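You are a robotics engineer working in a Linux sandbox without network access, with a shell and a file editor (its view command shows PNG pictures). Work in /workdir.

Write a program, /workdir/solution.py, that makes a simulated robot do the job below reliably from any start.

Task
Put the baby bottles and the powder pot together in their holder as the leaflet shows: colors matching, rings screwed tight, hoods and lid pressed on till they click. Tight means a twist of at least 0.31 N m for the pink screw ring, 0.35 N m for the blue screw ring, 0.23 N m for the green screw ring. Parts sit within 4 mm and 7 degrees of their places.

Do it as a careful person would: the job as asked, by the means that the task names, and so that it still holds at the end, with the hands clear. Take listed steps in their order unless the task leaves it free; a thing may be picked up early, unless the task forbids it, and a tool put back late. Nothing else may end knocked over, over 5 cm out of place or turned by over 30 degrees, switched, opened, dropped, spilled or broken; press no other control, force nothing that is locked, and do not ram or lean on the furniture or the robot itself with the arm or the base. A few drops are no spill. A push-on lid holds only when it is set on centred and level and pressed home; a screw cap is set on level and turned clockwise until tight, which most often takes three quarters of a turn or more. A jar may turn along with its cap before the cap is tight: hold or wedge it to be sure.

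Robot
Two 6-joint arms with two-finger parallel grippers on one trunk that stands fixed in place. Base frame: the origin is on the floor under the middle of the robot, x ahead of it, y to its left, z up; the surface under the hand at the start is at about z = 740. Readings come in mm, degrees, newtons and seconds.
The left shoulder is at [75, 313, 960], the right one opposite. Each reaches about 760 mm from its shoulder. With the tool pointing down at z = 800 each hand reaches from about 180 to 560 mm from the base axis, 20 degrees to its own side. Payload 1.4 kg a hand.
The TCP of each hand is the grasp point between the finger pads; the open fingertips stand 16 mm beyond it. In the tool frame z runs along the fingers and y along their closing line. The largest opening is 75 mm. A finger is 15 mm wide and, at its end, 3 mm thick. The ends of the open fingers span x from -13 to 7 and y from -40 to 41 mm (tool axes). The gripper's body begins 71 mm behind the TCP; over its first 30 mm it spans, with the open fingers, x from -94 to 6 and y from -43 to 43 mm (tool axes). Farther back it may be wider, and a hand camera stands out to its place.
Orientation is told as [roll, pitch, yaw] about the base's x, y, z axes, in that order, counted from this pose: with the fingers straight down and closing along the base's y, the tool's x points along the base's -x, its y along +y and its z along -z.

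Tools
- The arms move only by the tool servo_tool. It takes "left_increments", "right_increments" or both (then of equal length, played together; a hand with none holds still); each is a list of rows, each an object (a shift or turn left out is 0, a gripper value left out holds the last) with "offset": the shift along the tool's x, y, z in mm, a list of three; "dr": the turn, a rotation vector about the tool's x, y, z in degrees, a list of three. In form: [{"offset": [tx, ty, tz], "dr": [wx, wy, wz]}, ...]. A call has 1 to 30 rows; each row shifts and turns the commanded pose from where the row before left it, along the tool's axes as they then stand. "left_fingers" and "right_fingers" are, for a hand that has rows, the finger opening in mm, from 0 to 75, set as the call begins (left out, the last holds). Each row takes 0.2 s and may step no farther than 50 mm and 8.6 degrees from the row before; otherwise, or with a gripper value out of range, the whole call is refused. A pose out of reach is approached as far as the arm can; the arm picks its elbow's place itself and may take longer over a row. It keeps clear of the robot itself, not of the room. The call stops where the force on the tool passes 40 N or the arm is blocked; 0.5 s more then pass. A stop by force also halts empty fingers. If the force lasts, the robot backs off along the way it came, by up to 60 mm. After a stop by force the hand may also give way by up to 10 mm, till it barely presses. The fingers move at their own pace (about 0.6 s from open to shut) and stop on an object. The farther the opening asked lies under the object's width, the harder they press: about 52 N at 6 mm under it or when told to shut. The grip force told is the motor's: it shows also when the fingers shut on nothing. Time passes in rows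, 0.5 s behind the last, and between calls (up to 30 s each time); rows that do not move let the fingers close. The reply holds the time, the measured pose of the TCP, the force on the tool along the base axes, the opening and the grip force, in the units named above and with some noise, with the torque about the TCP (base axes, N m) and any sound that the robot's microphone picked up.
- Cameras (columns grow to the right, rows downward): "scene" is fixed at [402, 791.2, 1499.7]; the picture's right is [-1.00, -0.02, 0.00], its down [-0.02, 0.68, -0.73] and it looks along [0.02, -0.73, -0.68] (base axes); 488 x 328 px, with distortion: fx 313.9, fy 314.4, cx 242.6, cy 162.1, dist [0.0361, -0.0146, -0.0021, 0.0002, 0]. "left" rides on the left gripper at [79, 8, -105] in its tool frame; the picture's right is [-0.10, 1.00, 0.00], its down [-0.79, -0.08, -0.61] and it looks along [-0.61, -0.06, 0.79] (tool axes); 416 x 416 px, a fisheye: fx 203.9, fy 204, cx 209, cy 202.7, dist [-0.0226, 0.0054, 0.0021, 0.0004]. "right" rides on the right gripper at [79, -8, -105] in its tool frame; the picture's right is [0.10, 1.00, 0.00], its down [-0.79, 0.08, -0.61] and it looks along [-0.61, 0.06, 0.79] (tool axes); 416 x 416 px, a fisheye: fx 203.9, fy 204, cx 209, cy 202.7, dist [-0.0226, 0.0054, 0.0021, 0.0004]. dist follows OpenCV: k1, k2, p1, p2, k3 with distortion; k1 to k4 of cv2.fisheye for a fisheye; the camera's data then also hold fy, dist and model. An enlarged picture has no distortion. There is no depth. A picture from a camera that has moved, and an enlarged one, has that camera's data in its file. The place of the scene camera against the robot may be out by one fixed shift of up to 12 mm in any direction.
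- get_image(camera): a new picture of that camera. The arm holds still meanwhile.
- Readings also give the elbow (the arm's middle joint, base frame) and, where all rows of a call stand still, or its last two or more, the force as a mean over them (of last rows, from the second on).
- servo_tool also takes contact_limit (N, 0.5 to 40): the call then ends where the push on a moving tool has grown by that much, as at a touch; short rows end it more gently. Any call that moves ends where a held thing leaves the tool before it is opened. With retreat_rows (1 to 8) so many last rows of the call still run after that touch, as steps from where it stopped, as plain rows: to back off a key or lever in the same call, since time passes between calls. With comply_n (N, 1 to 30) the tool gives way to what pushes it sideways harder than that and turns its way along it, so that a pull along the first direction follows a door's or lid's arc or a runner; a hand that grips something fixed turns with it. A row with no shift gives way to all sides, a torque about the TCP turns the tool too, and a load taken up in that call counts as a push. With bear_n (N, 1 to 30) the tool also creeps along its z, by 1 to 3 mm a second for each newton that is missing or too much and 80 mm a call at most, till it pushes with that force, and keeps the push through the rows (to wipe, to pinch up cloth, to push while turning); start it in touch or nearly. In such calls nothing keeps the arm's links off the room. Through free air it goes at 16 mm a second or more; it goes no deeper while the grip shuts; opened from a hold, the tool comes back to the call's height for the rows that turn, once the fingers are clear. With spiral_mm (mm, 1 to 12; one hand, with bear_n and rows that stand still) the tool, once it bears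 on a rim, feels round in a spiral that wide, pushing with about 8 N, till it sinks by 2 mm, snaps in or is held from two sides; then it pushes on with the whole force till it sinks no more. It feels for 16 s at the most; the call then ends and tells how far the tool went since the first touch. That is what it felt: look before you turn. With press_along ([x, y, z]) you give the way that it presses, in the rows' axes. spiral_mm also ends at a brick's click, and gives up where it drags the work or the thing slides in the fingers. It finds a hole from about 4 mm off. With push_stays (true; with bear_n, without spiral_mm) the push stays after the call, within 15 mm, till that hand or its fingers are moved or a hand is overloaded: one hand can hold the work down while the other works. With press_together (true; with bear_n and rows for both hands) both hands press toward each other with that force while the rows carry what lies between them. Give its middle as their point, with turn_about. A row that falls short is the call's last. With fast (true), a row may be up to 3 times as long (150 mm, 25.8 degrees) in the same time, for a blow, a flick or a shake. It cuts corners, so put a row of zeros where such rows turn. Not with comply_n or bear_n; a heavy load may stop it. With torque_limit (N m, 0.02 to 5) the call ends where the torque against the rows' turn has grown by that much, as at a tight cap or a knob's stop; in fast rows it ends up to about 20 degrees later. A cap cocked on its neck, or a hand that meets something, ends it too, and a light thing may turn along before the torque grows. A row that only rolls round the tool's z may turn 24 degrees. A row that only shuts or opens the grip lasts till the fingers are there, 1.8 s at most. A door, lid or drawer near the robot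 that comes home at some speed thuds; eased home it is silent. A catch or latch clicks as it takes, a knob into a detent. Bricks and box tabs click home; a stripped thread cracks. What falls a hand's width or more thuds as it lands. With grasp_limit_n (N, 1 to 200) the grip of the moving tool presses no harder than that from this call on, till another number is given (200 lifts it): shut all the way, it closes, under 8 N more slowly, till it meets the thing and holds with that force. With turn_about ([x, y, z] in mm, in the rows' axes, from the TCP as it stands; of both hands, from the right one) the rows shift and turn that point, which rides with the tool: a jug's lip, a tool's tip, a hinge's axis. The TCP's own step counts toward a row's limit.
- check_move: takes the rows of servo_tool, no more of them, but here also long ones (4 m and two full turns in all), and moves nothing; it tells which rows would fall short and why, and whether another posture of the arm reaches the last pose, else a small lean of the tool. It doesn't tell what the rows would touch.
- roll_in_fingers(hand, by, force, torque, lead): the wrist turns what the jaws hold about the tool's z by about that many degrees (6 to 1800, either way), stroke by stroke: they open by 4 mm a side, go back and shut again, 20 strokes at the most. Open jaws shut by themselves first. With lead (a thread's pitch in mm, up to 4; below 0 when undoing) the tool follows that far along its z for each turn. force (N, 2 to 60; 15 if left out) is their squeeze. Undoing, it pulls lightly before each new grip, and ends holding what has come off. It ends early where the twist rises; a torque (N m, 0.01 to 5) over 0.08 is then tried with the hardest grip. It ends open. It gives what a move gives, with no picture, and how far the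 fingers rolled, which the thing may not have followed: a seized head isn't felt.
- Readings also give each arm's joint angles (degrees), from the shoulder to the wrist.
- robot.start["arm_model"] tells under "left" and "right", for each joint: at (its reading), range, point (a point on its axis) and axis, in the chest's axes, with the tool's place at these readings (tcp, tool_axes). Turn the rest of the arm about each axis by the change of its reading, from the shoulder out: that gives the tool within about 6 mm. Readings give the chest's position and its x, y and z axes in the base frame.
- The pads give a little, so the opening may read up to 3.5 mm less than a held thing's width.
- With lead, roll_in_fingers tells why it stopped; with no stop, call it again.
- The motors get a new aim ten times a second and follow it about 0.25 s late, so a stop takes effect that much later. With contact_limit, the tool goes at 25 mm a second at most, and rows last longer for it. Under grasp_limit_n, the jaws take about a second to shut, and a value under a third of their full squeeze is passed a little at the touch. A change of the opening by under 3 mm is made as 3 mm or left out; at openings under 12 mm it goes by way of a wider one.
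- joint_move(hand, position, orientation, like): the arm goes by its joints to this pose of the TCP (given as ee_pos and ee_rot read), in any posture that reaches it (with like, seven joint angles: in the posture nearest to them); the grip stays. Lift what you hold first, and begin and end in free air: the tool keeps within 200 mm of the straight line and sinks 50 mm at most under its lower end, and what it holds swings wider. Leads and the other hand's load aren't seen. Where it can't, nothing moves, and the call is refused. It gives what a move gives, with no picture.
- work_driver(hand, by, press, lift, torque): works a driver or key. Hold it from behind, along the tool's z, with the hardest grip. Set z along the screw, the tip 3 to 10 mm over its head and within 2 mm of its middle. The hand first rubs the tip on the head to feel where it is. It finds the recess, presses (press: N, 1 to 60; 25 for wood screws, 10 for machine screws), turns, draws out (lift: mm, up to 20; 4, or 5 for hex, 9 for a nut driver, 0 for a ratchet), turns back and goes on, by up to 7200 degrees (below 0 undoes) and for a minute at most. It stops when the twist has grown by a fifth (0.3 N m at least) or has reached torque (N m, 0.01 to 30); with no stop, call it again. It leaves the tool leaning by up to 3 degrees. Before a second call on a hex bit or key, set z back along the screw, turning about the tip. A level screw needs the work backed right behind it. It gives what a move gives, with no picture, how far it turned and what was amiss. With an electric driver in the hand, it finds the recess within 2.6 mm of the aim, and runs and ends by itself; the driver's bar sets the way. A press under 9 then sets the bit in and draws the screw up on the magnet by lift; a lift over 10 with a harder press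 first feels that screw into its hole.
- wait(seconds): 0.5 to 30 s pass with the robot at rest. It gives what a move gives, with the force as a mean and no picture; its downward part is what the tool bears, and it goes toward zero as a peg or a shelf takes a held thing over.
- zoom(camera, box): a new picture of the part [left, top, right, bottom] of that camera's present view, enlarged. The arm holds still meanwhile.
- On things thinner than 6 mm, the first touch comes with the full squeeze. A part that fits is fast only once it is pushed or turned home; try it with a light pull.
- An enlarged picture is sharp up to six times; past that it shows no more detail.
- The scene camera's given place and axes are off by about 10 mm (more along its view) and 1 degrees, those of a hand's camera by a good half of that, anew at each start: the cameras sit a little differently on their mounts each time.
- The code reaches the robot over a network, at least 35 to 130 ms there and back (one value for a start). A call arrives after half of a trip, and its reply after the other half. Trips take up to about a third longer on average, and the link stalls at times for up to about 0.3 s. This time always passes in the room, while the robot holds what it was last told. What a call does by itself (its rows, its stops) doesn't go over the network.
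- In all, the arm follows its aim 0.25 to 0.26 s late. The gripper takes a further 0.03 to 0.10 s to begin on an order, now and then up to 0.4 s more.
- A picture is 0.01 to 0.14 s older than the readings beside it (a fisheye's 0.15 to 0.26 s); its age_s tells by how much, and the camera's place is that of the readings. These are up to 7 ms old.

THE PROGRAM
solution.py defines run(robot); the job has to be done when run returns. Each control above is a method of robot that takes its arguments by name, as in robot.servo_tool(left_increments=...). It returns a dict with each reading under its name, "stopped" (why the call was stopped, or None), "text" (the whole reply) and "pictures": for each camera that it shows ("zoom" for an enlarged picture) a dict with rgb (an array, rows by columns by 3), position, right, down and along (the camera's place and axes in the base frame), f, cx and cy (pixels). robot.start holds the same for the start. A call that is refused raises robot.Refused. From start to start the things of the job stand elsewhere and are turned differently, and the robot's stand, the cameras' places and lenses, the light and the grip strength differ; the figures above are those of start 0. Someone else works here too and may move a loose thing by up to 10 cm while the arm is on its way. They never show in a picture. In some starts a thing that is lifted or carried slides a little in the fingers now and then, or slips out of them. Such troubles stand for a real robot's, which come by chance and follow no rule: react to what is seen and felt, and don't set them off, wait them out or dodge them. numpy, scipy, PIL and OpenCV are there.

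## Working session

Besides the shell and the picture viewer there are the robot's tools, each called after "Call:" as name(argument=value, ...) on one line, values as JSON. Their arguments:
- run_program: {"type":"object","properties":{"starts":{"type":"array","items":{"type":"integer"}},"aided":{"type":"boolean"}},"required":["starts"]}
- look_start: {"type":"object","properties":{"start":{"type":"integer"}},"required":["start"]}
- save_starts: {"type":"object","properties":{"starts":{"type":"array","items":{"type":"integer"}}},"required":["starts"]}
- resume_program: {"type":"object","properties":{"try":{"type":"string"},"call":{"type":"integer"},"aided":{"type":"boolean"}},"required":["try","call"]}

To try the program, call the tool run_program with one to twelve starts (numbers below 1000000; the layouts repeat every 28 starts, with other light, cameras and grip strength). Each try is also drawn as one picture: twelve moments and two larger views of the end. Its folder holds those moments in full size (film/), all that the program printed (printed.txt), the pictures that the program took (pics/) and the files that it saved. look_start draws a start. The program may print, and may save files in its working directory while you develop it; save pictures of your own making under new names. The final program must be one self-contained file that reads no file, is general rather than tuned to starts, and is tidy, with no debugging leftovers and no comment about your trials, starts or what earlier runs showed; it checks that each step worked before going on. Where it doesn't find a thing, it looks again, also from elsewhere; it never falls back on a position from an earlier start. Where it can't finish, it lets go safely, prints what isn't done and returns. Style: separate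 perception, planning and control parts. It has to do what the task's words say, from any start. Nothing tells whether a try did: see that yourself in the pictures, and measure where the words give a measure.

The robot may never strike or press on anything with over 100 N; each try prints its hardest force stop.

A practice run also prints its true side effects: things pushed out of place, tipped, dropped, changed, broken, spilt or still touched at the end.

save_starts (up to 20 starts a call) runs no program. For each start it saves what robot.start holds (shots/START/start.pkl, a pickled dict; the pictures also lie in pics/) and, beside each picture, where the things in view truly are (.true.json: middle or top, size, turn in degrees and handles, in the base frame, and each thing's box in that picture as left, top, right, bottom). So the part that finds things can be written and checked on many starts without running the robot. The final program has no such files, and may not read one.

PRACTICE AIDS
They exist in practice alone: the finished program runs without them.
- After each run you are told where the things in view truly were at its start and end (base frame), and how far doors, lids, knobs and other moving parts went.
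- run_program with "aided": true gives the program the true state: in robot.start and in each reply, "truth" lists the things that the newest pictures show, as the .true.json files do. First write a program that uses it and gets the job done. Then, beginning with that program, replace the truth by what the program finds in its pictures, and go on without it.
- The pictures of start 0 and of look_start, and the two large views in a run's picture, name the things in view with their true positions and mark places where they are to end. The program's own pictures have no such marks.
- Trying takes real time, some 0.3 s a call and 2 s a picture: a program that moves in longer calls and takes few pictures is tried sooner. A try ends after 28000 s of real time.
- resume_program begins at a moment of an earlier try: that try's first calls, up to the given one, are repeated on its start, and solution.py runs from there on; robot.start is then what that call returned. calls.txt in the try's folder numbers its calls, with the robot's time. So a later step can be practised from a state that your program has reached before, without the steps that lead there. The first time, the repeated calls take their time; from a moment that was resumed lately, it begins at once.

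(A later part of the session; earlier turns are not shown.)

```bash
cd /workdir; ls runs | tail -10; tail -60 runs/077_start133/log.txt
```

```text
076_start306
076_start307
077_start125
077_start129
077_start130
077_start133
077_start136
077_start143
077_start145
077_start155
1850.7 #1056        is_down True
1850.7 #1056        lowered [-0.  -2.4  4. ]
1850.7 #1056      lower_on -> ([354.1  79.6 799.7], True) 
1850.7 #1056    press L [ 1.   0.1 18.3] 0
1852.5 #1057      . l 6  T[354.4  77.3 821.5] yaw 34 lean 4 F [-0.58, 0.05, 15.23] M [-0.03, -0.12, -0.02] w 50.8 gf 49.6 snap  
1852.5 #1057      . push l 11 T[354.4  77.3 821.5] yaw 34 lean 4 F [-1.0, -0.6, 14.8] w 50.8 snap 
1854.3 #1058      . push l 0 T[353.8  77.3 820.8] yaw 34 lean 3 F [-0.3, -0.6, 4.1] w 50.8  
1854.3 #1058      press -> True 
1857.1 #1060  === step, cpu 228
1857.1 #1060  take R Carry(right pink hood@[326.  163.2 770. ]/0 lean 0 -> seat [ 353. -162.  893.] lean 0 cost 1.7)
1870.6 #1067    ~ judge pic342 Sight 0.77 pink hood@[325.8 164.1 771.1]/0 d[-0.2  0.9  1.1] [pink bottle hood [325.0, 166.0, 762.0] yaw 87.0 tilt 0 z[740.0, 785.0]]
1870.6 #1067    ~ judge pic342 Sight 0.77 pink hood@[325.8 164.1 771.1]/0 d[-0.  0. -0.] [pink bottle hood [325.0, 166.0, 762.0] yaw 87.0 tilt 0 z[740.0, 785.0]]
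1870.6 #1067    ~ judge pic342 Sight 0.57 pink hood@[325.6 164.1 777.5]/0 d[-4.2  0.3 -3.2] [pink bottle hood [325.0, 166.0, 762.0] yaw 87.0 tilt 0 z[740.0, 785.0]]
1870.6 #1067    ~ judge pic342 Sight 0.47 pink hood@[324.5 164.2 807.9]/0 d[-9.3  0.6 17.5] [pink bottle hood [325.0, 166.0, 762.0] yaw 87.0 tilt 0 z[740.0, 785.0]]
1870.6 #1067    ~ judge pic342 Sight 0.77 pink hood@[325.8 164.1 771.2]/0 d[ 4.1 -0.3  9.6] [pink bottle hood [325.0, 166.0, 762.0] yaw 87.0 tilt 0 z[740.0, 785.0]]
1876.2 #1070    DESC [ 1.6  0.2 -0.5] q3 43 droop [-0.1 -0.1 -0.2 -0.2 -0.  -0.1] calls 3 grace 0.0
1878.5 #1071    . r 6 grasp_limit_n=40 right_fingers=0.0 T[327.4 164.3 770.6] yaw 169 lean 0 F [-0.03, 0.35, -0.15] M [-0.02, 0.03, -0.02] w 46.1 gf 34.0   
1880.0 #1072    take -> True 
1880.0 #1072  seat R pink well@[ 352.4 -162.8  768. ]/0
1880.0 #1072    sight_seat R pink well@[ 352.4 -162.8  768. ]/0
1884.5 #1074      look_at_held R
1884.5 #1075        ~ fit_tilted pic344 pink hood@[ 304.1 -195.2  949.3]/2 d[ 0.2 -0.5  1.2] score 0.93 [pink bottle hood [304.0, -194.0, 940.0] yaw 58.0 tilt 0 z[917.0, 962.0]]
1884.5 #1075        look_at_held -> None inside [-2.1  0.3 28.3] axis [   4.   -0. -100.]
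1884.5 #1076      ~ fit_parts pic345 ['feeder'] Fit q0.74 s0.86 d[-0.6 -0.5  1. ]
1884.5 #1076      ~ overlap feeder 0.78
1884.5 #1076      sight_seat -> T[ 352.  -161.6  892. ] yaw 134 lean -2 
1884.5 #1076    lower_on R pink well@[ 351.8 -160.5  768. ]/0 T[ 352.  -161.6  892. ] yaw 134 lean -2 0.00
1887.0 #1078      ~ fit_tilted pic346 pink hood@[ 342.7 -167.1  939.7]/1 d[-0.1  0.  -0.1] score 0.90 [pink bottle hood [343.0, -166.0, 930.0] yaw 52.0 tilt 2 z[907.0, 954.0]]
1887.0 #1078      ~ fit_parts pic346 ['feeder'] Fit q0.76 s0.66 d[ 0.4 -0.3  0. ]
1887.0 #1078      GATE pic346 hood prior [351.11, -160.98, 863.65] d [ 0.4 -0.3  0. ]
1889.7 #1080      ~ fit_tilted pic347 pink hood@[ 345.5 -166.4  904.1]/1 d[ 0.3 -0.1  0.5] score 0.85 [pink bottle hood [345.0, -165.0, 894.0] yaw 53.0 tilt 2 z[871.0, 918.0]]
1889.7 #1080      ~ fit_parts pic347 ['feeder'] Fit q0.84 s0.49 d[ 0.8 -0.2 -0.1]
1889.7 #1080      GATE pic347 hood prior [351.48, -161.29, 863.65] d [ 0.8 -0.2 -0.1]
1893.1 #1082      centre [  7.3   5.2 -10.6] -> [ -0.1  -0.4 -11.1] 2
1896.3 #1084      . push r 5 T[ 351.1 -161.3  892.8] yaw 134 lean -2 F [0.0, 0.1, 9.0] w 50.3  
1896.3 #1084        is_down True
1896.3 #1084        lowered [-1.5  1.3  1.4]
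1896.3 #1084        is_down True
1896.3 #1084        lowered [-1.5  1.3  1.4]
1896.3 #1084      lower_on -> ([ 352.2 -161.5  863.5], True) 
1896.3 #1084    press R [-2.   0.3 27.9] 1
1898.1 #1085      . r 6  T[ 351.  -161.3  892.8] yaw 134 lean -2 F [0.32, 0.61, 17.18] M [-0.04, 0.27, -0.02] w 50.3 gf 48.2 snap  
1898.1 #1085      . push r 11 T[ 351.  -161.3  892.8] yaw 134 lean -2 F [1.2, -0.4, 17.6] w 50.3 snap 
1899.9 #1086      . push r 0 T[ 350.9 -162.4  892.6] yaw 134 lean -2 F [0.0, -0.6, 6.4] w 50.3  
1899.9 #1086      press -> True 
1902.7 #1088  === step, cpu 230
1902.7 #1088  take L Carry(left green hood@[361.7 389.5 770. ]/0 lean 7 -> seat [353.  -1. 893.] lean 7 cost 0.6)
1913.1 #1094    ~ judge pic349 Sight 0.77 green hood@[361.8 390.7 772.1]/0 d[0.  1.1 2.1] [green bottle hood [363.0, 390.0, 762.0] yaw 4.0 tilt 0 z[740.0, 785.0]]
1913.1 #1094    ~ judge pic349 Sight 0.77 green hood@[361.8 390.7 772.2]/0 d[-0. -0.  0.] [green bottle hood [363.0, 390.0, 762.0] yaw 4.0 tilt 0 z[740.0, 785.0]]
1913.1 #1094    ~ judge pic349 Sight 0.77 green hood@[361.8 390.7 772.2]/0 d[ 5.   2.  -8.6] [green bottle hood [363.0, 390.0, 762.0] yaw 4.0 tilt 0 z[740.0, 785.0]]
1913.1 #1094    ~ judge pic349 Sight 0.53 green hood@[357.2 387.3 779. ]/0 d[  5.5   0.5 -10.5] [green bottle hood [363.0, 390.0, 762.0] yaw 4.0 tilt 0 z[740.0, 785.0]]
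1913.1 #1094    ~ judge pic349 Sight 0.75 green hood@[361.8 390.7 772.1]/0 d[-5.  -2.   8.7] [green bottle hood [363.0, 390.0, 762.0] yaw 4.0 tilt 0 z[740.0, 785.0]]
1917.4 #1096    centre [-0.6 -0.3  0.5] -> [-0.6 -0.3  0.5] 0
1917.4 #1096    DESC [ 0.6  0.3 -0.5] q3 119 droop [ 0.1 -0.3 -0.1  0.1 -0.  -0. ] calls 2 grace 0.0
1920.0 #1097    . l 6 grasp_limit_n=40 left_fingers=0.0 T[361.8 390.3 771. ] yaw 19 lean 8 F [-0.3, -0.2, 2.05] M [0.07, 0.02, -0.02] w 46.1 gf 36.8   
1921.2 #1098    FORCED DROP green hood
1926.7 #1101    . l 6 grasp_limit_n=40 left_fingers=0.0 T[362.3 388.9 825.2] yaw 19 lean 8 F [-0.35, -0.01, -0.81] M [0.0, 0.01, 0.0] w 0.0 gf 39.1   
1926.7 #1101    MISHAP it slipped out of the fingers
1926.7 #1101  let_go
1928.3 #1102  === step, cpu 231
```

```bash
cd /workdir; cat src/j_job.py
```

```text
# =============================================================================
# The job
# =============================================================================

# Where a hand looks from in a survey: its bearing and reach from the arm's base, its height, lean and roll.
SURVEY = ((0, 260, 1000, 8, 0), (20, 250, 1000, 8, 70), (35, 300, 1015, 14, 0), (22, 470, 1025, 24, -70),
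          (15, 470, 1025, 24, 80), (0, 430, 1025, 24, 0), (-15, 470, 1025, 24, -80), (-22, 470, 1025, 24, 70),
          (-35, 300, 1015, 14, 0), (-20, 250, 1000, 8, -70))
FINGER_REGION = [95, 115, 325, 345]
TIGHT = {"pink": 0.31, "blue": 0.35, "green": 0.23}
THREAD = 860.0   # how far a ring is turned to be sure that it is down
SQUEEZE = 19.0   # how far it is then turned against the steadied bottle, with the teat's rim giving way
PUSH_ON = ("hood", "lid")
BARE = ("well", "bottle", "pot")   # tops that are best located together with their well
ATTEMPTS = 7
MOST_STEPS = 110
SETBACKS = (Mishap, ArithmeticError, LookupError, ValueError)   # a fit or a plan may also break down on its data


def survey_joints(hand, bearing, reach, height, lean, roll):
    position = flat(arm_base(hand)) + reach * direction(bearing) + height * Z
    return inverse_kinematics(hand, pose(position, tool_rotation(bearing, lean) @ about(2, roll)))


def parking_pose(hand):
    return pose([230.0, 470.0 * SIDE[hand], 1000.0], tool_rotation(35.0 * SIDE[hand], 0.0))


def attempt(action, *arguments):
    try:
        action(*arguments)
    except SETBACKS as setback:
        print(f"{action.__name__.replace('_', ' ')}: {setback}")


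class Job:
    """Takes the leaflet's steps one by one, and looks at or feels the outcome of each.

    fast holds the feeders that are tight and the hoods and lid that have clicked. unsure is set when things
    may lie elsewhere than is known; doubted are parts that may no longer be on their stacks.
    """

    def __init__(self, robot):
        self.body = Body(robot)
        self.arms = self.body.arms
        self.parts, self.doubted, self.fast = [], [], set()
        self.planner = self.hold = None
        self.failures, self.hops = Counter(), Counter()
        self.surveys, self.unsure, self.holder_set = 0, False, False

    @property
    def missing(self):
        return lacking(self.parts, self.planner.stacks if self.planner else STACKS)

    # ----- Looking -----

    def fit_cameras(self):
        """Finds how the cameras sit on the hands, from pictures of the fingers."""
        self.body.move({hand: [survey_joints(hand, *SURVEY[0])] for hand in SIDE})
        shots = {hand: [] for hand in SIDE}
        for opening in (WIDEST, 24.0):
            self.body.play(dict.fromkeys(SIDE, 3 * [pose()]), left_fingers=opening, right_fingers=opening)
            for hand, arm in self.arms.items():
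                shots[hand].append((arm.enlarged(FINGER_REGION), arm.opening))
        for hand, arm in self.arms.items():
            arm.model.mount = fit_mount(arm.model.mount, shots[hand])

    def survey(self):
        """Wide pictures of the whole table, from other places each time."""
        pictures, swing, way = [], 5.0 * (self.surveys % 3 - 3 * (self.surveys % 3 == 2)), (-1) ** self.surveys
        self.surveys += 1
        for bearing, reach, height, lean, roll in SURVEY:
            routes = {hand: [survey_joints(hand, bearing + swing, reach, height, lean, way * roll)] for hand in SIDE}
            if self.body.move(routes, left_fingers=4, right_fingers=4) not in (None, FELL_SHORT):
                raise Mishap("an arm was stopped while looking round")
            pictures += [arm.picture() for arm in self.arms.values()]
        return pictures

    def take_stock(self):
        pictures = [Picture(self.body.reply["pictures"][hand], arm) for hand, arm in self.arms.items()]
        self.fit_cameras()
        for picture in pictures:
            picture.locate()
        while self.missing and self.surveys < 2 or not self.parts and self.surveys < 4:
            pictures += self.survey()
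            found = take_stock(pictures)
            self.parts[:] = found if any(part.kind == "well" for part in found) else []
        if not self.parts:
            raise Mishap("the holder was not found")
        for part in self.parts:
            part.pose = grounded(part)
        models = {hand: arm.model for hand, arm in self.arms.items()}
        self.planner = Planner(models, Room(pictures, self.parts), self.parts)

    def find_holder(self, pictures):
        """Seeks the holder anew if it is empty and the pictures don't show it in its place."""
        wells, loose = self.planner.wells, [part for part in self.parts if part.loose]
        if not any(part.well for part in self.parts) and len(cross_check(pictures, wells, loose)) < 8:
            found = holder_through(seek(pictures, [(well.kind, well.colour) for well in wells], loose, False))
            for well, seen in zip(wells, found):
                well.pose, self.holder_set = seen.pose, False

    def look_round(self):
        """Looks over the whole table again for parts that have moved or fallen."""
        for arm in self.arms.values():
            self.park(arm)
        pictures = self.survey()
        for picture in pictures:
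            review(picture, self.parts, [])
        self.find_holder(pictures)
        unseen = [part for part in self.parts if (part.loose or part in self.doubted)
                  and len(cross_check(pictures, [part], self.planner.others(part))) < 2]
        self.parts[:] = [part for part in self.parts if not (part.loose and part in unseen)]
        known = [part for part in self.parts if part not in unseen]
        for part in seek(pictures, lacking(known, self.planner.stacks), known, True):
            if any(length(flat(p.centre - part.centre)) < 20 for p in unseen if not p.loose):
                continue
            if (part.kind, part.colour) not in self.missing:
                self.parts.remove([p for p in unseen if p.name == part.name and p in self.parts][0])
            self.parts.append(part.at(grounded(part)))
        self.unsure, self.doubted = False, []

    def glance(self, arm):
        """Follows what has moved within the hand's view; tells how far the holder has."""
        carried = self.carried()
        before = np.array([well.foot for well in self.planner.wells])
        review(arm.picture(), self.parts, carried)
        moved = length(np.array([well.foot for well in self.planner.wells]) - before).max()
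        self.holder_set &= moved < 30
        return moved

    def carried(self):
        """The parts in the hand, with their poses brought up to date."""
        if self.hold is None:
            return []
        load = self.planner.moving_with(self.hold.part)
        shift_all(load, self.arms[self.hold.hand].tool @ self.hold.inside @ inverse(self.hold.part.pose))
        return load

    def look_at(self, arm, part, guess):
        """The part as it is seen from close by."""
        sighting = fit_loose(arm.close_up([guess], 16), guess, self.planner.others(part))
        if sighting.score < 0.35:
            self.unsure = True
            raise Mishap("it is not where it was seen before")
        return sighting.part

    def look_at_held(self, arm):
        hold = self.hold
        self.carried()
        found, score = fit_held(arm.close_up([hold.part], 12), hold.part, self.planner.others(hold.part))
        if score > 0.3:
            hold.inside = inverse(arm.tool) @ found.pose

    def look_at_stack(self, arm, stack):
        """Where a stack's foot would be under its top, as that is seen from close by; None if it is not seen."""
        self.carried()
        bare = stack[-1].kind in BARE
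        shown = stack if bare else stack[1:]
        picture, others = arm.close_up(shown, 12), self.planner.others(*shown)
        fit = fit_parts(picture, shown, 10.0, (10, 10, 2.0), 0.0 if bare else (1.5, 1.5, 0), others)
        top = shown[-1].at(fit.motion @ shown[-1].pose)
        there = fit.quality > 0.25 and (bare or overlap(picture, top, others) > 0.3)
        return stack[0].foot + top.centre - shown[-1].centre if there else None

    def look_at_seat(self, arm, well, seat):
        """The seat's place as it is seen from just over it, in one picture with the held part."""
        hold, stack = self.hold, self.planner.stack(well)
        self.carried()
        offset = seat - hold.part.seated(well).foot - hold.handling.early * Z
        stack = stack if stack[-1].kind in BARE else stack[1:]
        shown = [part.at(shifted(part.pose, offset)) for part in stack]
        picture = arm.close_up([hold.part, *shown], 8, seat[2] - 55)
        others = self.planner.others(*stack, hold.part)
        found, score = fit_held(picture, hold.part, others + shown)
        if score > 0.5:
            hold.inside = inverse(arm.tool) @ found.pose
        faint = 0.14 * (stack[-1].kind == "pot")   # its edges hardly show
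        for search, spread, least in ((7.0, 4, 0.45), (20.0, 12, 0.52)):
            fit = fit_parts(picture, shown, search, (spread, spread, 2.0), 0.0, others + self.carried())
            shift = apply(fit.motion, seat) - seat
            if fit.quality > least - faint and length(flat(shift)) < search and abs(shift[2]) < 5:
                return seat + shift
        return seat

    def doubt(self, stack):
        self.unsure, self.doubted = True, stack[1:]
        return Mishap(f"the {stack[-1].name} is not where it was seen before")

    # ----- Moving -----

    def park(self, arm):
        if length((arm.tool - parking_pose(arm.hand))[:3, 3]) > 25:
            self.follow(arm, parking_pose(arm.hand), arm.opening)

    def travel(self, arm, tool, opening=None):
        """Takes the tool through the air to a pose, with the other arm out of the way."""
        for other in self.arms.values():
            if other is not arm:
                self.park(other)
        self.follow(arm, tool, opening)

    def follow(self, arm, tool, opening):
        hold = self.hold if self.hold and self.hold.hand == arm.hand else None
        obstacles = self.planner.others(*self.carried()) if hold else self.parts
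        level = hold and hold.part.kind != "vent" and min(hold.part.axis[2], (tool @ hold.inside)[2, 2]) > 0.9
        upright = hold.inside[:3, 2] if level else None
        goal = arm.model.nearest(tool)
        if joint_room(goal) < -2:
            raise Mishap("it is out of reach")
        route = self.planner.route(arm.hand, arm.q, goal, max(opening or 0, arm.opening), obstacles,
                                   hold.skin if hold else np.zeros((0, 3)), upright)
        fingers = {} if hold else {arm.hand + "_fingers": float(np.clip(opening, 0, WIDEST))}
        self.check(arm, arm.move(route, 30.0 if hold else 42.0, **fingers))

    def check(self, arm, stopped=None):
        """Makes sure that a move has met nothing and that the hand still holds what it held."""
        if self.hold and self.hold.hand == arm.hand and not arm.holds(self.hold.handling):
            load = self.carried()
            shift_all(load, self.hold.origin @ inverse(self.hold.part.pose))
            self.hold, self.unsure = None, True
            raise Mishap("it slipped out of the fingers")
        if stopped:
            self.unsure = True
            raise Mishap(f"the {arm.hand} arm was stopped")

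    def rise(self, arm, height, **options):
        """Takes the tool straight up or down, as far as the arm reaches."""
        tools = shifted(arm.tool, np.linspace(0, height, 6)[:, None] * Z)
        reached = np.flatnonzero(joint_room(arm.model.nearest(tools)) > -1)
        if len(reached) and reached[-1]:
            stopped = arm.line(tools[reached[-1]], **options)
            self.check(arm, None if options else stopped)
            if height > 0:
                arm.adapt(2.5)

    def descend(self, arm, tool, height):
        """Lowers the open hand to a pose, with a halt at which the arm's droop is felt."""
        self.check(arm, arm.line(shifted(tool, 0.7 * height * Z), shifted(tool, 14 * Z), speed=14.0, rest=2))
        self.settle(arm, tool, (2.5, 2.8, 3.2, 4.0, 5.5))

    def settle(self, arm, tool, tolerances):
        """Brings the hand to rest at a pose that is near, with one try for each tolerance."""
        for within in tolerances:
            arm.adapt()
            self.check(arm, arm.line(tool, speed=7.0, rest=2 if arm.q[2] > 36 else 8))   # a straight elbow creeps
            if abs(arm.tool[2, 3] - tool[2, 3]) < within and arm.q[2] > 46:
                arm.centre(np.zeros(3), tool[:3, 3], 1.8)
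            if np.abs(arm.tool - tool)[:3, 3].max() < within:
                return
        raise Mishap("the hand does not get to it")

    def release(self, arm, height):
        opening = self.hold.handling.opening
        self.hold = None
        arm.open(opening)
        self.rise(arm, height)

    # ----- Taking and setting down -----

    def take(self, arm, carry):
        """Grips a part and lifts it. Tells False, with nothing touched, if things have moved since the plan."""
        part, handling, height = carry.part, carry.handling, approach_height(carry.part)
        planned = part.frame @ carry.grasp
        self.travel(arm, shifted(planned, height * Z), handling.opening)
        self.glance(arm)
        if length((part.frame @ carry.grasp - planned)[:3, 3]) > 30:
            return False
        seen = self.look_at(arm, part, part)
        if not misread(arm.q, seen, part):
            shift_all(self.planner.moving_with(part), grounded(seen) @ inverse(part.pose))
        if not self.planner.still_fits(carry):
            return False
        self.descend(arm, seen.frame @ carry.grasp, height)
        if arm.q[2] < 36:   # a stretched arm is best guided by sight
            seen = self.look_at(arm, part, seen)
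            if np.abs(arm.tool - seen.frame @ carry.grasp)[:3, 3].max() > 2.2:
                self.settle(arm, seen.frame @ carry.grasp, np.linspace(2.2, 3.2, 8))
        tool = seen.frame @ carry.grasp
        place = self.rest_on_rim(arm, seen.frame, 11.0) if handling is HANDLING["teat"] else seen.frame
        if not arm.grip(handling):
            self.rise(arm, height)
            raise Mishap("the fingers did not get hold of it")
        inside = inverse(arm.tool) @ place
        inside = shifted(inside, -(inverse(arm.tool) @ tool)[1, 3] * Y)
        self.hold, part.well = Hold(arm.hand, part, handling, inside, inside, part.pose), None
        self.rise(arm, height)
        return True

    @staticmethod
    def rest_on_rim(arm, place, depth):
        """Slides the fingers loosely down a teat till their tips bear on its rim; tells the teat's pose then."""
        arm.open(SHAPES["teat"].soft + 1)
        arm.bear_down(depth)
        tips = apply(arm.tool, np.array(box([-7.5, 7.5], [0], [FINGERTIP])))
        return shifted(place, (tips[:, 2].min() - TEAT_RIM - place[2, 3]) * Z)

    def lay_down(self, arm, end):
< truncated lines 301-379 >
... False
        self.check(arm, arm.line(shifted(arm.tool, (seat - apply(arm.tool, hold.foot))[2] * Z), speed=6.0, rest=1))
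        if kind == "teat":
            return seat, self.slide_on(arm, seat)
        if kind == "vent":
            self.look_at_held(arm)
        else:
            self.check(arm, arm.push(hold.foot, 5))
            if not self.is_down(arm, seat):
                arm.feel_round()
                self.check(arm)
        return seat, self.is_down(arm, seat)

    def is_down(self, arm, seat):
        there = arm.tool @ self.hold.inside
        return there[2, 3] - seat[2] < self.hold.handling.leeway and angle_between(there[:3, 2], Z) < 12

    def slide_on(self, arm, seat):
        """Pushes a teat down by its rim, as it fits the vent's knob only while it is round.

        Tells if it is on the knob; it sits low then, and can't be squeezed flat. If not, the fingers have it again.
        """
        hold, place = self.hold, arm.tool @ self.hold.inside
        place = self.rest_on_rim(arm, place, place[2, 3] - seat[2] + hold.handling.early + 3)
        arm.shut(hold.handling)
        self.check(arm)
        hold.inside = inverse(arm.tool) @ place
        return place[2, 3] < seat[2] - 2.5 or arm.opening > hold.handling.width + 1.2

    def clicked(self, heard):
        """Whether there has been a click since that many sounds were heard."""
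        return any("snap" in sound or "click" in sound for sound in self.body.sounds[heard:])

    def press(self, arm, point, heard):
        """Presses down ever harder at a point in tool axes, till there is a click; tells if there was one."""
        first = apply(arm.tool, point)
        for force in (11, 17, 22, 27, 32):
            strayed = length((apply(arm.tool, point) - first) * [1.0, 1.0, 0.5]) > 8
            if self.clicked(heard) or strayed or arm.push(point, force):
                break
        arm.relax()
        return self.clicked(heard)

    def seat(self, arm, well):
        """Sets what the hand holds in its place, and presses it home if it is a hood or the lid."""
        part, lift, heard = self.hold.part, self.hold.handling.lift, len(self.body.sounds)
        for aside in (0.0, 0.0, 2.0, -2.0):
            seat, down = self.lower_on(arm, well, self.sight_seat(arm, well), aside)
            if down or part.kind in PUSH_ON and self.clicked(heard):
                break
            self.rise(arm, lift)
        else:
            raise Mishap("it does not go into its place")
        if part.kind in PUSH_ON and self.press(arm, self.hold.foot, heard):
            self.fast.add(part)
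        part.pose, part.well = part.seated(well).pose, well
        self.release(arm, max(lift, 50.0))
        if part.kind not in PUSH_ON or part not in self.fast:
            self.inspect(arm, part, seat - HANDLING[part.kind].early * (part.kind != "ring") * Z)

    def inspect(self, arm, part, seat):
        """Makes sure that a part sits on its seat; one that does not counts as loose again."""
        expected, enough = part.at(pose(seat)), 0.85 if part.kind in PUSH_ON else 0.55
        found, score = fit_seated(arm.close_up([expected], 16), expected, self.planner.others(part), enough)
        miss = (found.centre - expected.centre) / (2.0 if part.kind == "vent" else 1.0)
        askew = angle_between(found.axis, Z) > (16 if part.kind == "vent" else 8)
        high = miss[2] > HANDLING[part.kind].leeway + 2 and part.kind not in ("ring", "teat")
        if score > 0.35 and length(flat(miss)) < 10 and not high and not askew:
            return
        self.hops[part] += 1
        part.pose, part.well = shifted(found.pose, flat(part.foot - seat)), None
        self.unsure |= score < 0.35
        raise Mishap("it does not sit right")

    def carry(self, carry):
        arm = self.arms[carry.hand]
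        if not self.take(arm, carry):
            self.failures[carry.part.name] += 0.4
        elif carry.goal.well:
            self.seat(arm, carry.goal.well)
        else:
            self.hops[carry.part] += 1
            self.relay(arm, carry.goal)
            self.holder_set |= carry.part.kind == "well"

    # ----- Screwing and pressing -----

    def screw(self, arm, stroke):
        """One stroke: grips the ring and turns it under a push."""
        handling = HANDLING["ring"]
        if not arm.grip(handling):
            raise Mishap("the fingers did not get hold of it")
        self.check(arm, arm.push(handling.depth * Z, RING_PUSH))
        self.check(arm, arm.move(arm.model.joints(stroke[1:]), 47.0, pushing=True))
        arm.open(handling.opening)

    def screw_down(self, ring):
        """Turns a ring till the bottle turns along in its well; from then on the stack is one feeder."""
        hand, stroke = self.planner.somehow(self.planner.stroke, ring)
        arm, handling, stack = self.arms[hand], HANDLING["ring"], self.planner.stack(ring.well)
        self.travel(arm, shifted(stroke[0], handling.lift * Z), handling.opening)
        if self.glance(arm) > 20:
            return
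        seen, score = fit_tilted(arm.close_up([ring], 12), ring.at(shifted(ring.pose, 4 * Z)),
                                 self.planner.others(ring), 10.0, (10, 10, 3), 0.0)
        if score < 0.35:
            raise self.doubt(stack)
        stroke = shifted(self.planner.stroke(ring, [hand])[1], flat(seen.foot - ring.foot))
        self.travel(arm, shifted(stroke[0], handling.lift * Z), handling.opening)
        self.descend(arm, stroke[0], handling.lift)
        for count in range(int(np.ceil(THREAD / (10 * len(stroke) - 10)))):
            if count:
                self.check(arm, arm.move(arm.model.joints(stroke[::-1]), 47.0))
            self.screw(arm, stroke)
        self.rise(arm, handling.lift)
        self.parts[:] = self.planner.others(*stack[1:]) + [Part("feeder", ring.colour, pose()).seated(ring.well)]
        self.planner.stacks[ring.colour] = ("feeder", "hood")

    def steady(self, helper, grip):
        """The second hand looks at the feeder that the first one holds, and grips its body."""
        feeder, = self.carried()
        self.check(helper, helper.line(grip @ pose(-60 * Z), speed=20.0))
        seen, score = fit_tilted(helper.close_up([feeder], 12), feeder, self.planner.others(feeder), 14.0, 8, 2.0)
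        if score < 0.3:
            raise Mishap("the second hand does not see it")
        grip = shifted(grip, apply(seen.pose, STEADYING.height * Z) - apply(grip, STEADYING.depth * Z))
        self.check(helper, helper.line(grip @ pose(-40 * Z), grip, speed=10.0))
        helper.centre(np.zeros(3), grip[:3, 3], 1.8)
        if not helper.grip(STEADYING):
            raise Mishap("the second hand did not get hold of it")

    def twist(self, arm, helper):
        """Turns the ring of a steadied feeder well past the torque asked for; tells if it got there.

        The joints' friction adds to the torque read at the ring and takes from that read at the bottle.
        """
        feeder, = self.carried()
        axis, centre, tight = feeder.axis, feeder.centre, TIGHT[feeder.colour]
        efforts = {own.hand: (apply(inverse(own.tool), centre), way * RING_PUSH * axis, way * (2 * tight + 0.1) * axis)
                   for own, way in ((arm, -1), (helper, 1))}
        firsts, turns, idle, most = (arm.tool, helper.tool), np.zeros(2), 0.0, 0.0
        self.check(arm, self.body.exert(efforts))
        for _ in range(int(TWIST / 4)):
            step = np.clip(idle + SQUEEZE + 2 - np.ptp(turns), 3, 6)
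            goal = turned(firsts[0], turn(-min(turns[0] + step, TWIST) * axis), centre)
            self.check(arm, arm.line(goal, speed=12.0, rest=2, pushing=True))
            turns = np.array([turn_vector(first[:3, :3] @ own.tool[:3, :3].T) @ axis
                              for own, first in zip((arm, helper), firsts)])
            felt = np.subtract(arm.reading("ft_torque"), helper.reading("ft_torque")) @ axis / 2
            most = max(most, felt)
            idle = np.ptp(turns) if most < 0.2 else idle
            if np.ptp(turns) - idle > SQUEEZE + 7 * (most < 1.5 * tight + 0.1) or felt > 1.1:
                break
        return most > 1.35 * tight + 0.08

    def tighten(self, feeder):
        """Lifts a feeder out of its well, tightens its ring between both hands and puts it back."""
        well, carry = feeder.well, self.planner.somehow(self.planner.lifting, feeder)
        arm, helper = self.arms[carry.hand], self.arms[OTHER[carry.hand]]
        if carry.part is not feeder:
            return self.carry(carry)
        if not self.take(arm, carry):
            raise Mishap("it has moved")
        self.look_at_held(arm)
        tool, grip = self.planner.meeting(self.hold)
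        self.travel(arm, tool)
        self.look_at_held(arm)
        self.follow(helper, grip @ pose(-STAND_OFF * Z), WIDEST)
        try:
            self.steady(helper, grip)
            if self.twist(arm, helper):
                self.fast.add(feeder)
        finally:
            self.body.exert({arm.hand: IDLE, helper.hand: IDLE})
            helper.open(WIDEST)
            helper.line(helper.tool @ pose(-45 * Z), grip @ pose(-STAND_OFF * Z), speed=20.0)
        self.seat(arm, well)
        if feeder not in self.fast:
            raise Mishap("it does not get tight")

    def press_home(self, part):
        """Presses on the top of a hood or lid that has not clicked yet; if that fails, it is to be set on anew."""
        hand, tool = self.planner.touch(part)
        arm, heard = self.arms[hand], len(self.body.sounds)
        self.travel(arm, shifted(tool, 40 * Z), 0.0)
        if self.glance(arm) > 20:
            return
        seat = self.look_at_stack(arm, [part.well, part])
        if seat is None:
            raise self.doubt([part.well, part])
        tool = shifted(self.planner.touch(part)[1], flat(seat - part.well.foot))
        self.check(arm, arm.line(tool, speed=10.0))
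        clicked = self.press(arm, FINGERTIP * Z, heard)
        self.rise(arm, 40.0)
        if not clicked:
            part.well = None
            raise Mishap("it does not click")
        self.fast.add(part)

    # ----- The steps in their order -----

    def done(self, part):
        return not part.loose and (part in self.fast or part.kind not in PUSH_ON + ("ring", "feeder"))

    def next_part(self):
        """The first part in the leaflet's order that is not done and whose stack is ready for it."""
        ready = []
        for part in self.parts:
            if self.done(part) or self.failures[part.name] >= ATTEMPTS * (2 if part.kind in ("vent", "teat") else 1):
                continue
            well = part.well or self.planner.well_for(part)
            below = [p for p in self.planner.stack(well)[1:] if p is not part and self.done(p)]
            if len(below) == self.planner.stacks[well.colour].index(part.kind):
                ready.append(part)
        return min(ready, default=None, key=lambda p: (STEPS.index(p.kind), self.failures[p.name] // 2, p.loose,
                                                       -self.hops[p], strain(p.centre).min()))

    def prepare(self):
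        """The carry that has to come before the holder is filled, if there is one."""
        if any(part.well for part in self.parts) or self.failures["holder"] >= ATTEMPTS:
            self.planner.site = self.planner.wells
            return None
        carry = None if self.holder_set else self.planner.somehow(self.planner.holder_carry)
        if carry is None:
            self.holder_set, self.planner.site = True, self.planner.wells
        return carry or self.planner.somehow(self.planner.rescue)

    def step(self):
        """Takes the next step; tells False when there is none left."""
        name, carry, self.planner.grace = "holder", None, 0.0
        for arm in self.arms.values():
            arm.command = None
        try:
            if self.unsure:
                self.look_round()
            carry = self.prepare()
            if carry is None:
                part = self.next_part()
                if part is None:
                    self.unsure = bool(self.missing) and self.surveys < 6
                    return self.unsure
                name = part.name
                if not part.loose:
                    {"ring": self.screw_down, "feeder": self.tighten}.get(part.kind, self.press_home)(part)
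                    return True
                carry = self.planner.somehow(self.planner.next_carry, part, self.hops[part])
            self.carry(carry)
        except SETBACKS as setback:
            print(f"{name}: {setback}")
            self.failures[name] += 1
            self.unsure |= carry is None and int(self.failures[name]) == 2
            self.planner.failed += [carry] if carry else []
            self.let_go()
        return True

    def put_away(self, arm):
        end = self.planner.refuge(self.hold, arm.tool)
        if end is None:
            raise Mishap("there is no room to put it down")
        self.travel(arm, shifted(end, 40 * Z))
        self.lay_down(arm, end)

    def put_aside(self, arm):
        """Takes what the hand holds, as it hangs there, over a free place and lowers it."""
        self.carried()
        for ways in itertools.islice(self.planner.resting_places(self.hold.part), 40):
            tool = shifted(arm.tool, flat(ways[0].centre - self.hold.part.centre)) if ways else None
            if ways and joint_room(arm.model.joints(tool)) > 5:
                self.travel(arm, tool)
                break
        self.put_down_here(arm)

    def put_down_here(self, arm):
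        """Lowers what the hand holds till it touches something."""
        self.rise(arm, TABLE - min(part.skin[:, 2].min() for part in self.carried()), contact_limit=8)
        self.unsure = True
        self.leave(arm)

    def withdraw(self, arm):
        self.hold = None
        if arm.tool[2, 3] < TABLE + 190:
            if arm.reading("grasp_force") > 2 and arm.opening > 2:
                arm.open(min(arm.opening + 14, WIDEST))
            self.rise(arm, 55.0)

    def let_go(self):
        """Puts down whatever a hand holds and takes the hands clear of the parts."""
        for remedy in (self.put_away, self.put_aside, self.put_down_here):
            if self.hold:
                attempt(remedy, self.arms[self.hold.hand])
        for arm in self.arms.values():
            attempt(self.withdraw, arm)

    def assemble(self):
        self.take_stock()
        for _ in range(MOST_STEPS):
            if not self.step():
                break
        for arm in self.arms.values():
            attempt(self.park, arm)

    def report(self):
        undone = [f"{colour} {kind} (not found)" for kind, colour in self.missing]
        undone += [part.name for part in self.parts if not self.done(part)]
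        print("Not done: " + ", ".join(undone) if undone else "All parts are in their places, tight and clicked.")


def run(robot):
    job = Job(robot)
    attempt(job.assemble)
    job.report()
```

```bash
cd /workdir; for s in 133 136 125 143 130 145; do echo == $s; tail -8 runs/077_start$s/printed.txt; grep -c "=== step" runs/077_start$s/log.txt; tail -4 runs/077_start$s/log.txt | cut -c1-200; tail -3 runs/077_start$s/calls.txt | cut -c1-200; done
```

```text
== 133
(forced drop: blue ring)
blue ring: it slipped out of the fingers
(forced drop: yellow lid)
yellow lid: it slipped out of the fingers
(forced drop: green hood)
green hood: it slipped out of the fingers
Not done: green hood, blue hood
time 1930 calls 1103 cpu 231
32
1926.7 #1101    . l 6 grasp_limit_n=40 left_fingers=0.0 T[362.3 388.9 825.2] yaw 19 lean 8 F [-0.35, -0.01, -0.81] M [0.0, 0.01, 0.0] w 0.0 gf 39.1   
1926.7 #1101    MISHAP it slipped out of the fingers
1926.7 #1101  let_go
1928.3 #1102  === step, cpu 231
1101 1926.7 s servo_tool
1102 1928.3 s servo_tool
1103 1930.3 s servo_tool
== 136
(forced drop: amber teat)
amber teat: it slipped out of the fingers
(forced drop: yellow lid)
yellow lid: it slipped out of the fingers
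(forced drop: green hood)
green hood: it slipped out of the fingers
Not done: green hood, pink hood, blue hood
time 1901 calls 1075 cpu 262
36
1896.9 #1073    . l 6 grasp_limit_n=40 left_fingers=0.0 T[417.4 387.5 830.2] yaw 10 lean 10 F [0.16, -0.3, -0.73] M [-0.01, -0.01, 0.0] w 0.0 gf 40.2   
1896.9 #1073    MISHAP it slipped out of the fingers
1896.9 #1073  let_go
1898.5 #1074  === step, cpu 262
1073 1896.9 s servo_tool
1074 1898.5 s servo_tool
1075 1900.7 s servo_tool
== 125
amber teat: it slipped out of the fingers
(forced drop: green ring)
green ring: it slipped out of the fingers
blue ring: the fingers did not get hold of it
(forced drop: yellow lid)
yellow lid: it slipped out of the fingers
Not done: green hood, pink hood, yellow lid, blue hood
time 1672 calls 951 cpu 196
29
1666.2 #949    . l 6 grasp_limit_n=59 left_fingers=0.0 T[558.9 311.3 801.8] yaw -39 lean 6 F [-0.12, -0.09, -0.67] M [-0.02, -0.05, 0.01] w 0.0 gf 39.6   
1666.2 #949    MISHAP it slipped out of the fingers
1666.2 #949  let_go
1667.8 #950  === step, cpu 196
949 1666.2 s servo_tool
950 1667.8 s servo_tool
951 1671.7 s servo_tool
== 143
teal vent: it slipped out of the fingers
(forced drop: green ring)
green ring: it slipped out of the fingers
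(forced drop: yellow lid)
yellow lid: it slipped out of the fingers
yellow lid: it does not go into its place
Not done: yellow lid, green hood, pink hood, blue hood
time 2030 calls 1163 cpu 276
32
2010.0 #1155    put_away L
2019.9 #1158      . push l 5 T[568.  294.9 761.1] yaw -79 lean 26 F [1.0, 0.6, 8.4] w 51.3  
2021.7 #1159      . push l 0 T[567.  294.2 761.3] yaw -79 lean 26 F [-1.8, -0.4, 3.5] w 51.3  
2026.0 #1162  === step, cpu 276
1161 2024.4 s servo_tool
1162 2026.0 s servo_tool
1163 2030.3 s servo_tool
== 130
(forced drop: amber teat)
amber teat: it slipped out of the fingers
amber teat: the fingers did not get hold of it
amber teat: the fingers did not get hold of it
amber teat: the fingers did not get hold of it
amber teat: the fingers did not get hold of it
Not done: yellow lid, blue hood, pink hood, green ring, green hood, pink ring, amber teat, blue ring, amber teat, amber teat
time 890 calls 496 cpu 195
17
 881.4 #492    . r 6 grasp_limit_n=8 right_fingers=22.0 T[ 408.5 -338.6  773.9] yaw 50 lean -18 F [-0.26, -0.15, 0.17] M [0.0, -0.01, 0.01] w 26.3 gf 9.6   
 884.3 #494    MISHAP the fingers did not get hold of it
 884.3 #494  let_go
 885.9 #495  === step, cpu 195
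494 884.3 s servo_tool
495 885.9 s servo_tool
496 889.6 s servo_tool
== 145
(forced drop: green ring)
green ring: it slipped out of the fingers
green ring: the amber teat is not where it was seen before
put away: the right arm was stopped
(forced drop: yellow lid)
yellow lid: it slipped out of the fingers
Not done: pink hood, yellow lid, green hood, blue hood, green ring, green bottle
time 1696 calls 982 cpu 280
28
1691.8 #980    . l 6 grasp_limit_n=59 left_fingers=0.0 T[370.3 359.5 807.7] yaw 10 lean 1 F [-0.21, 0.03, -0.9] M [0.01, -0.05, -0.02] w 0.0 gf 41.7   
1691.8 #980    MISHAP it slipped out of the fingers
1691.8 #980  let_go
1693.4 #981  === step, cpu 280
980 1691.8 s servo_tool
981 1693.4 s servo_tool
982 1695.7 s servo_tool
```

```bash
cd /workdir; sed -n 296,382p src/j_job.py; cat exp/z_drop.py; cat exp/zz.py
```

```text
        arm.bear_down(depth)
        tips = apply(arm.tool, np.array(box([-7.5, 7.5], [0], [FINGERTIP])))
        return shifted(place, (tips[:, 2].min() - TEAT_RIM - place[2, 3]) * Z)

    def lay_down(self, arm, end):
        """Puts what the hand holds on the table."""
        self.check(arm, arm.line(shifted(end, 25 * Z), shifted(end, 2.5 * Z), speed=12.0))
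        if self.hold.handling.force > 24:
            arm.push(self.hold.foot, 5)
        self.leave(arm)

    def leave(self, arm):
        """Lets go of what has been lowered onto the table."""
        load, part = self.carried(), self.hold.part
        shift_all(load, at_rest(part) @ inverse(part.pose))
        self.release(arm, approach_height(part))

    def relay(self, arm, goal):
        """Brings what the hand holds to a resting place."""
        for look in (True, False):
            end = self.planner.stance(self.hold, goal, arm.tool)
            if end is None:
                raise Mishap("there is no room to put it down")
            if look:
                self.travel(arm, shifted(end, 45 * Z))
                self.glance(arm)
                if goal.kind != "well":
                    self.look_at_held(arm)
        self.travel(arm, shifted(end, 40 * Z))
        self.lay_down(arm, end)

    def seat_stance(self, arm, well):
        end = self.planner.stance(self.hold, self.hold.part.seated(well), arm.tool)
        if end is None:
            raise Mishap("its place can't be reached")
        return end

    def sight_seat(self, arm, well):
        """Looks at the held part and at its stack; tells the tool's pose at the seat."""
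        hold, stack, tried = self.hold, self.planner.stack(well), []
        for _ in range(4):
            hover = shifted(self.seat_stance(arm, well), hold.handling.lift * Z)
            tried.append(self.planner.viewpoint(hold, hover, stack[-1], tried))
            self.travel(arm, tried[-1])
            if self.glance(arm) > 25:
                continue
            self.look_at_held(arm)
            if hold.part.kind == "teat" and abs(hold.foot[0]) > 7.5:
                raise Mishap("it sits at the edge of the fingers")
            if hold.part.kind in PUSH_ON and hold.swung:
                raise Mishap("it has swung in the fingers")
            foot = self.look_at_stack(arm, stack)
            if foot is not None:
                return shifted(self.seat_stance(arm, well), foot - well.foot)
        raise self.doubt(stack)

    def close_in(self, arm, well, end):
        """Brings the held part from high over its seat to just over it, by sight; tells the seat's place."""
        hold, handling = self.hold, self.hold.handling
        seat = apply(end, hold.foot)
        self.travel(arm, shifted(end, handling.lift * Z))
        seat = np.r_[self.look_at_seat(arm, well, seat)[:2], seat[2]]
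        for _ in range(3):
            over = shifted(end, seat - apply(end, hold.foot))
            tools = [shifted(over, height * Z) for height in (arm.tool[2, 3] - over[2, 3], handling.gate)]
            self.check(arm, arm.line(*tools, speed=10.0, rest=2))
            arm.adapt(0.8)
            before, seat = seat, self.look_at_seat(arm, well, seat)
            if length(flat(seat - before)) < 4.5:
                break
        return seat

    def lower_on(self, arm, well, end, aside):
        """Lowers the held part onto its seat, or that far aside of it; tells the seat's place and if it is down."""
        hold, kind = self.hold, self.hold.part.kind
        seat = self.close_in(arm, well, end)
        point = apply(hold.inside, hold.part.shape.centre * (kind == "vent"))
        aside = (aside + hold.handling.bias) * unit(flat(arm.tool[:3, 0]))
        arm.centre(point, seat + aside, 0.7)
        if kind == "teat":
            seat = self.look_at_seat(arm, well, seat)
            arm.centre(point, seat + aside, 0.7)
            if length(flat(seat + aside - apply(arm.tool, hold.foot))) > 2.6:   # it would be tipped off the knob
                return seat, False
        self.check(arm, arm.line(shifted(arm.tool, (seat - apply(arm.tool, hold.foot))[2] * Z), speed=6.0, rest=1))
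        if kind == "teat":
            return seat, self.slide_on(arm, seat)

# development only: lets go of each kind once, to exercise the recovery
_DROPPED = set()
def _drop(self, arm, rest):
    h = self.hold.handling; log('FORCED DROP', self.hold.part.name); print('(forced drop: %s)' % self.hold.part.name)
    arm.open(min(arm.opening + 12, WIDEST)); arm.line(shifted(arm.tool, rest * Z)); arm.shut(h)
    self.check(arm)
_rise0 = Job.rise
def _rise(self, arm, height, **k):
    if self.hold and height > 30 and self.hold.part.kind not in _DROPPED and self.hold.part.kind not in ('bottle', 'pot', 'feeder') and arm.q[2] > 45:
        _DROPPED.add(self.hold.part.kind)
        arm.line(shifted(arm.tool, 24 * Z)); _drop(self, arm, 25)
    return _rise0(self, arm, height, **k)
Job.rise = _rise
_lay0 = Job.lay_down
def _lay(self, arm, end):
    if self.hold.part.kind == 'well' and 'site' not in _DROPPED:
        _DROPPED.add('site'); arm.line(shifted(end, 20 * Z)); _drop(self, arm, 30)
    return _lay0(self, arm, end)
Job.lay_down = _lay
_fh = Job.find_holder
def _find_holder(self, pictures):
    w = self.planner.wells; b = [p.foot.round() for p in w[::3]]
    n = len(cross_check(pictures, w, [p for p in self.parts if p.loose])) if not any(p.well for p in self.parts) else -1
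    _fh(self, pictures); log('HOLDER', n, b, '->', [p.foot.round() for p in w[::3]], _true((w[1].centre + w[2].centre) / 2))
Job.find_holder = _find_holder

def yaws(job, arm, tag, colour):
    T=job.body.call('get_image',camera='scene').get('truth')
    if not T: return
    d={t['name']:t for t in T}
    r,b=d.get(colour+' screw ring'),d.get(colour+' baby bottle')
    s = 'TRUE %s' % tag
    if r and b: s+=' ring %s tilt %s/%s yaw %s/%s rel %s' % (r['centre'],r['tilt'],b['tilt'],r['yaw'],b['yaw'],(b['yaw']-r['yaw'])%360)
    else: s+=' '+str(list(d))[:200]
    log(s)
_tw = Job.twist
def _twist(self, arm, helper):
    c=self.hold.part.colour; first=inverse(helper.tool) @ arm.tool; axis=self.hold.inside[:3,2]
    if AIDED: yaws(self, arm, 'before', c)
    ax=self.hold.part.axis; t0=arm.tool
    def line(*a, **k):
        r = Arm.line(arm, *a, **k)
        log('TW rel %.1f torque %.2f helper %.2f push %.1f moved' % (-turn_vector((inverse(first) @ inverse(helper.tool) @ arm.tool)[:3, :3]) @ axis, arm.reading("ft_torque") @ ax, helper.reading("ft_torque") @ ax, arm.reading("ft_force") @ ax), (arm.tool-t0)[:3,3].round(), helper.opening, r)
        return r
    arm.line = line
    try: r = _tw(self, arm, helper)
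    finally: del arm.line
    if AIDED: yaws(self, arm, 'after', c)
    return r
Job.twist = _twist

_sc = Job.screw
def _screw(self, arm, stroke):
    def move(*a, **k):
        r = Arm.move(arm, *a, **k); log('SCREW end', (arm.tool-stroke[-1])[:3,3].round(1), turn_vector(stroke[-1][:3,:3].T@arm.tool[:3,:3]).round(1), 'F', arm.reading('ft_force'), 'M', arm.reading('ft_torque'), arm.opening, r); return r
    arm.move = move
    try: _sc(self, arm, stroke)
    finally: del arm.move
Job.screw = _screw
```

```bash
cd /workdir; grep -n "step" exp/z_log.py; grep -n -A14 "def _step" exp/z_log.py
```

```text
126:_step = Job.step
127:def _logged_step(self):
138:    log('=== step, cpu %.0f' % _time.process_time())
140:    return _step(self)
141:Job.step = _logged_step
171:def _logged_play(self, steps, ways=None, **o):
172:    before = {h: (self.arms[h].q.copy(), self.arms[h].aim if self.arms[h].command is not None else np.full(6, np.nan), self.arms[h].slack.copy()) for h in steps}
173:    r = _play(self, steps, ways, **o); who = _sys._getframe(1).f_code.co_name
174:    for h in steps:
176:        _b.print(_S['calls'], h, who, len(steps[h]), int(a.effort is IDLE), *np.round(np.r_[before[h][0], before[h][1], before[h][2], a.q, aim, a.way, a.droop, a.trail], 3), file=_JL, flush=True)
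```

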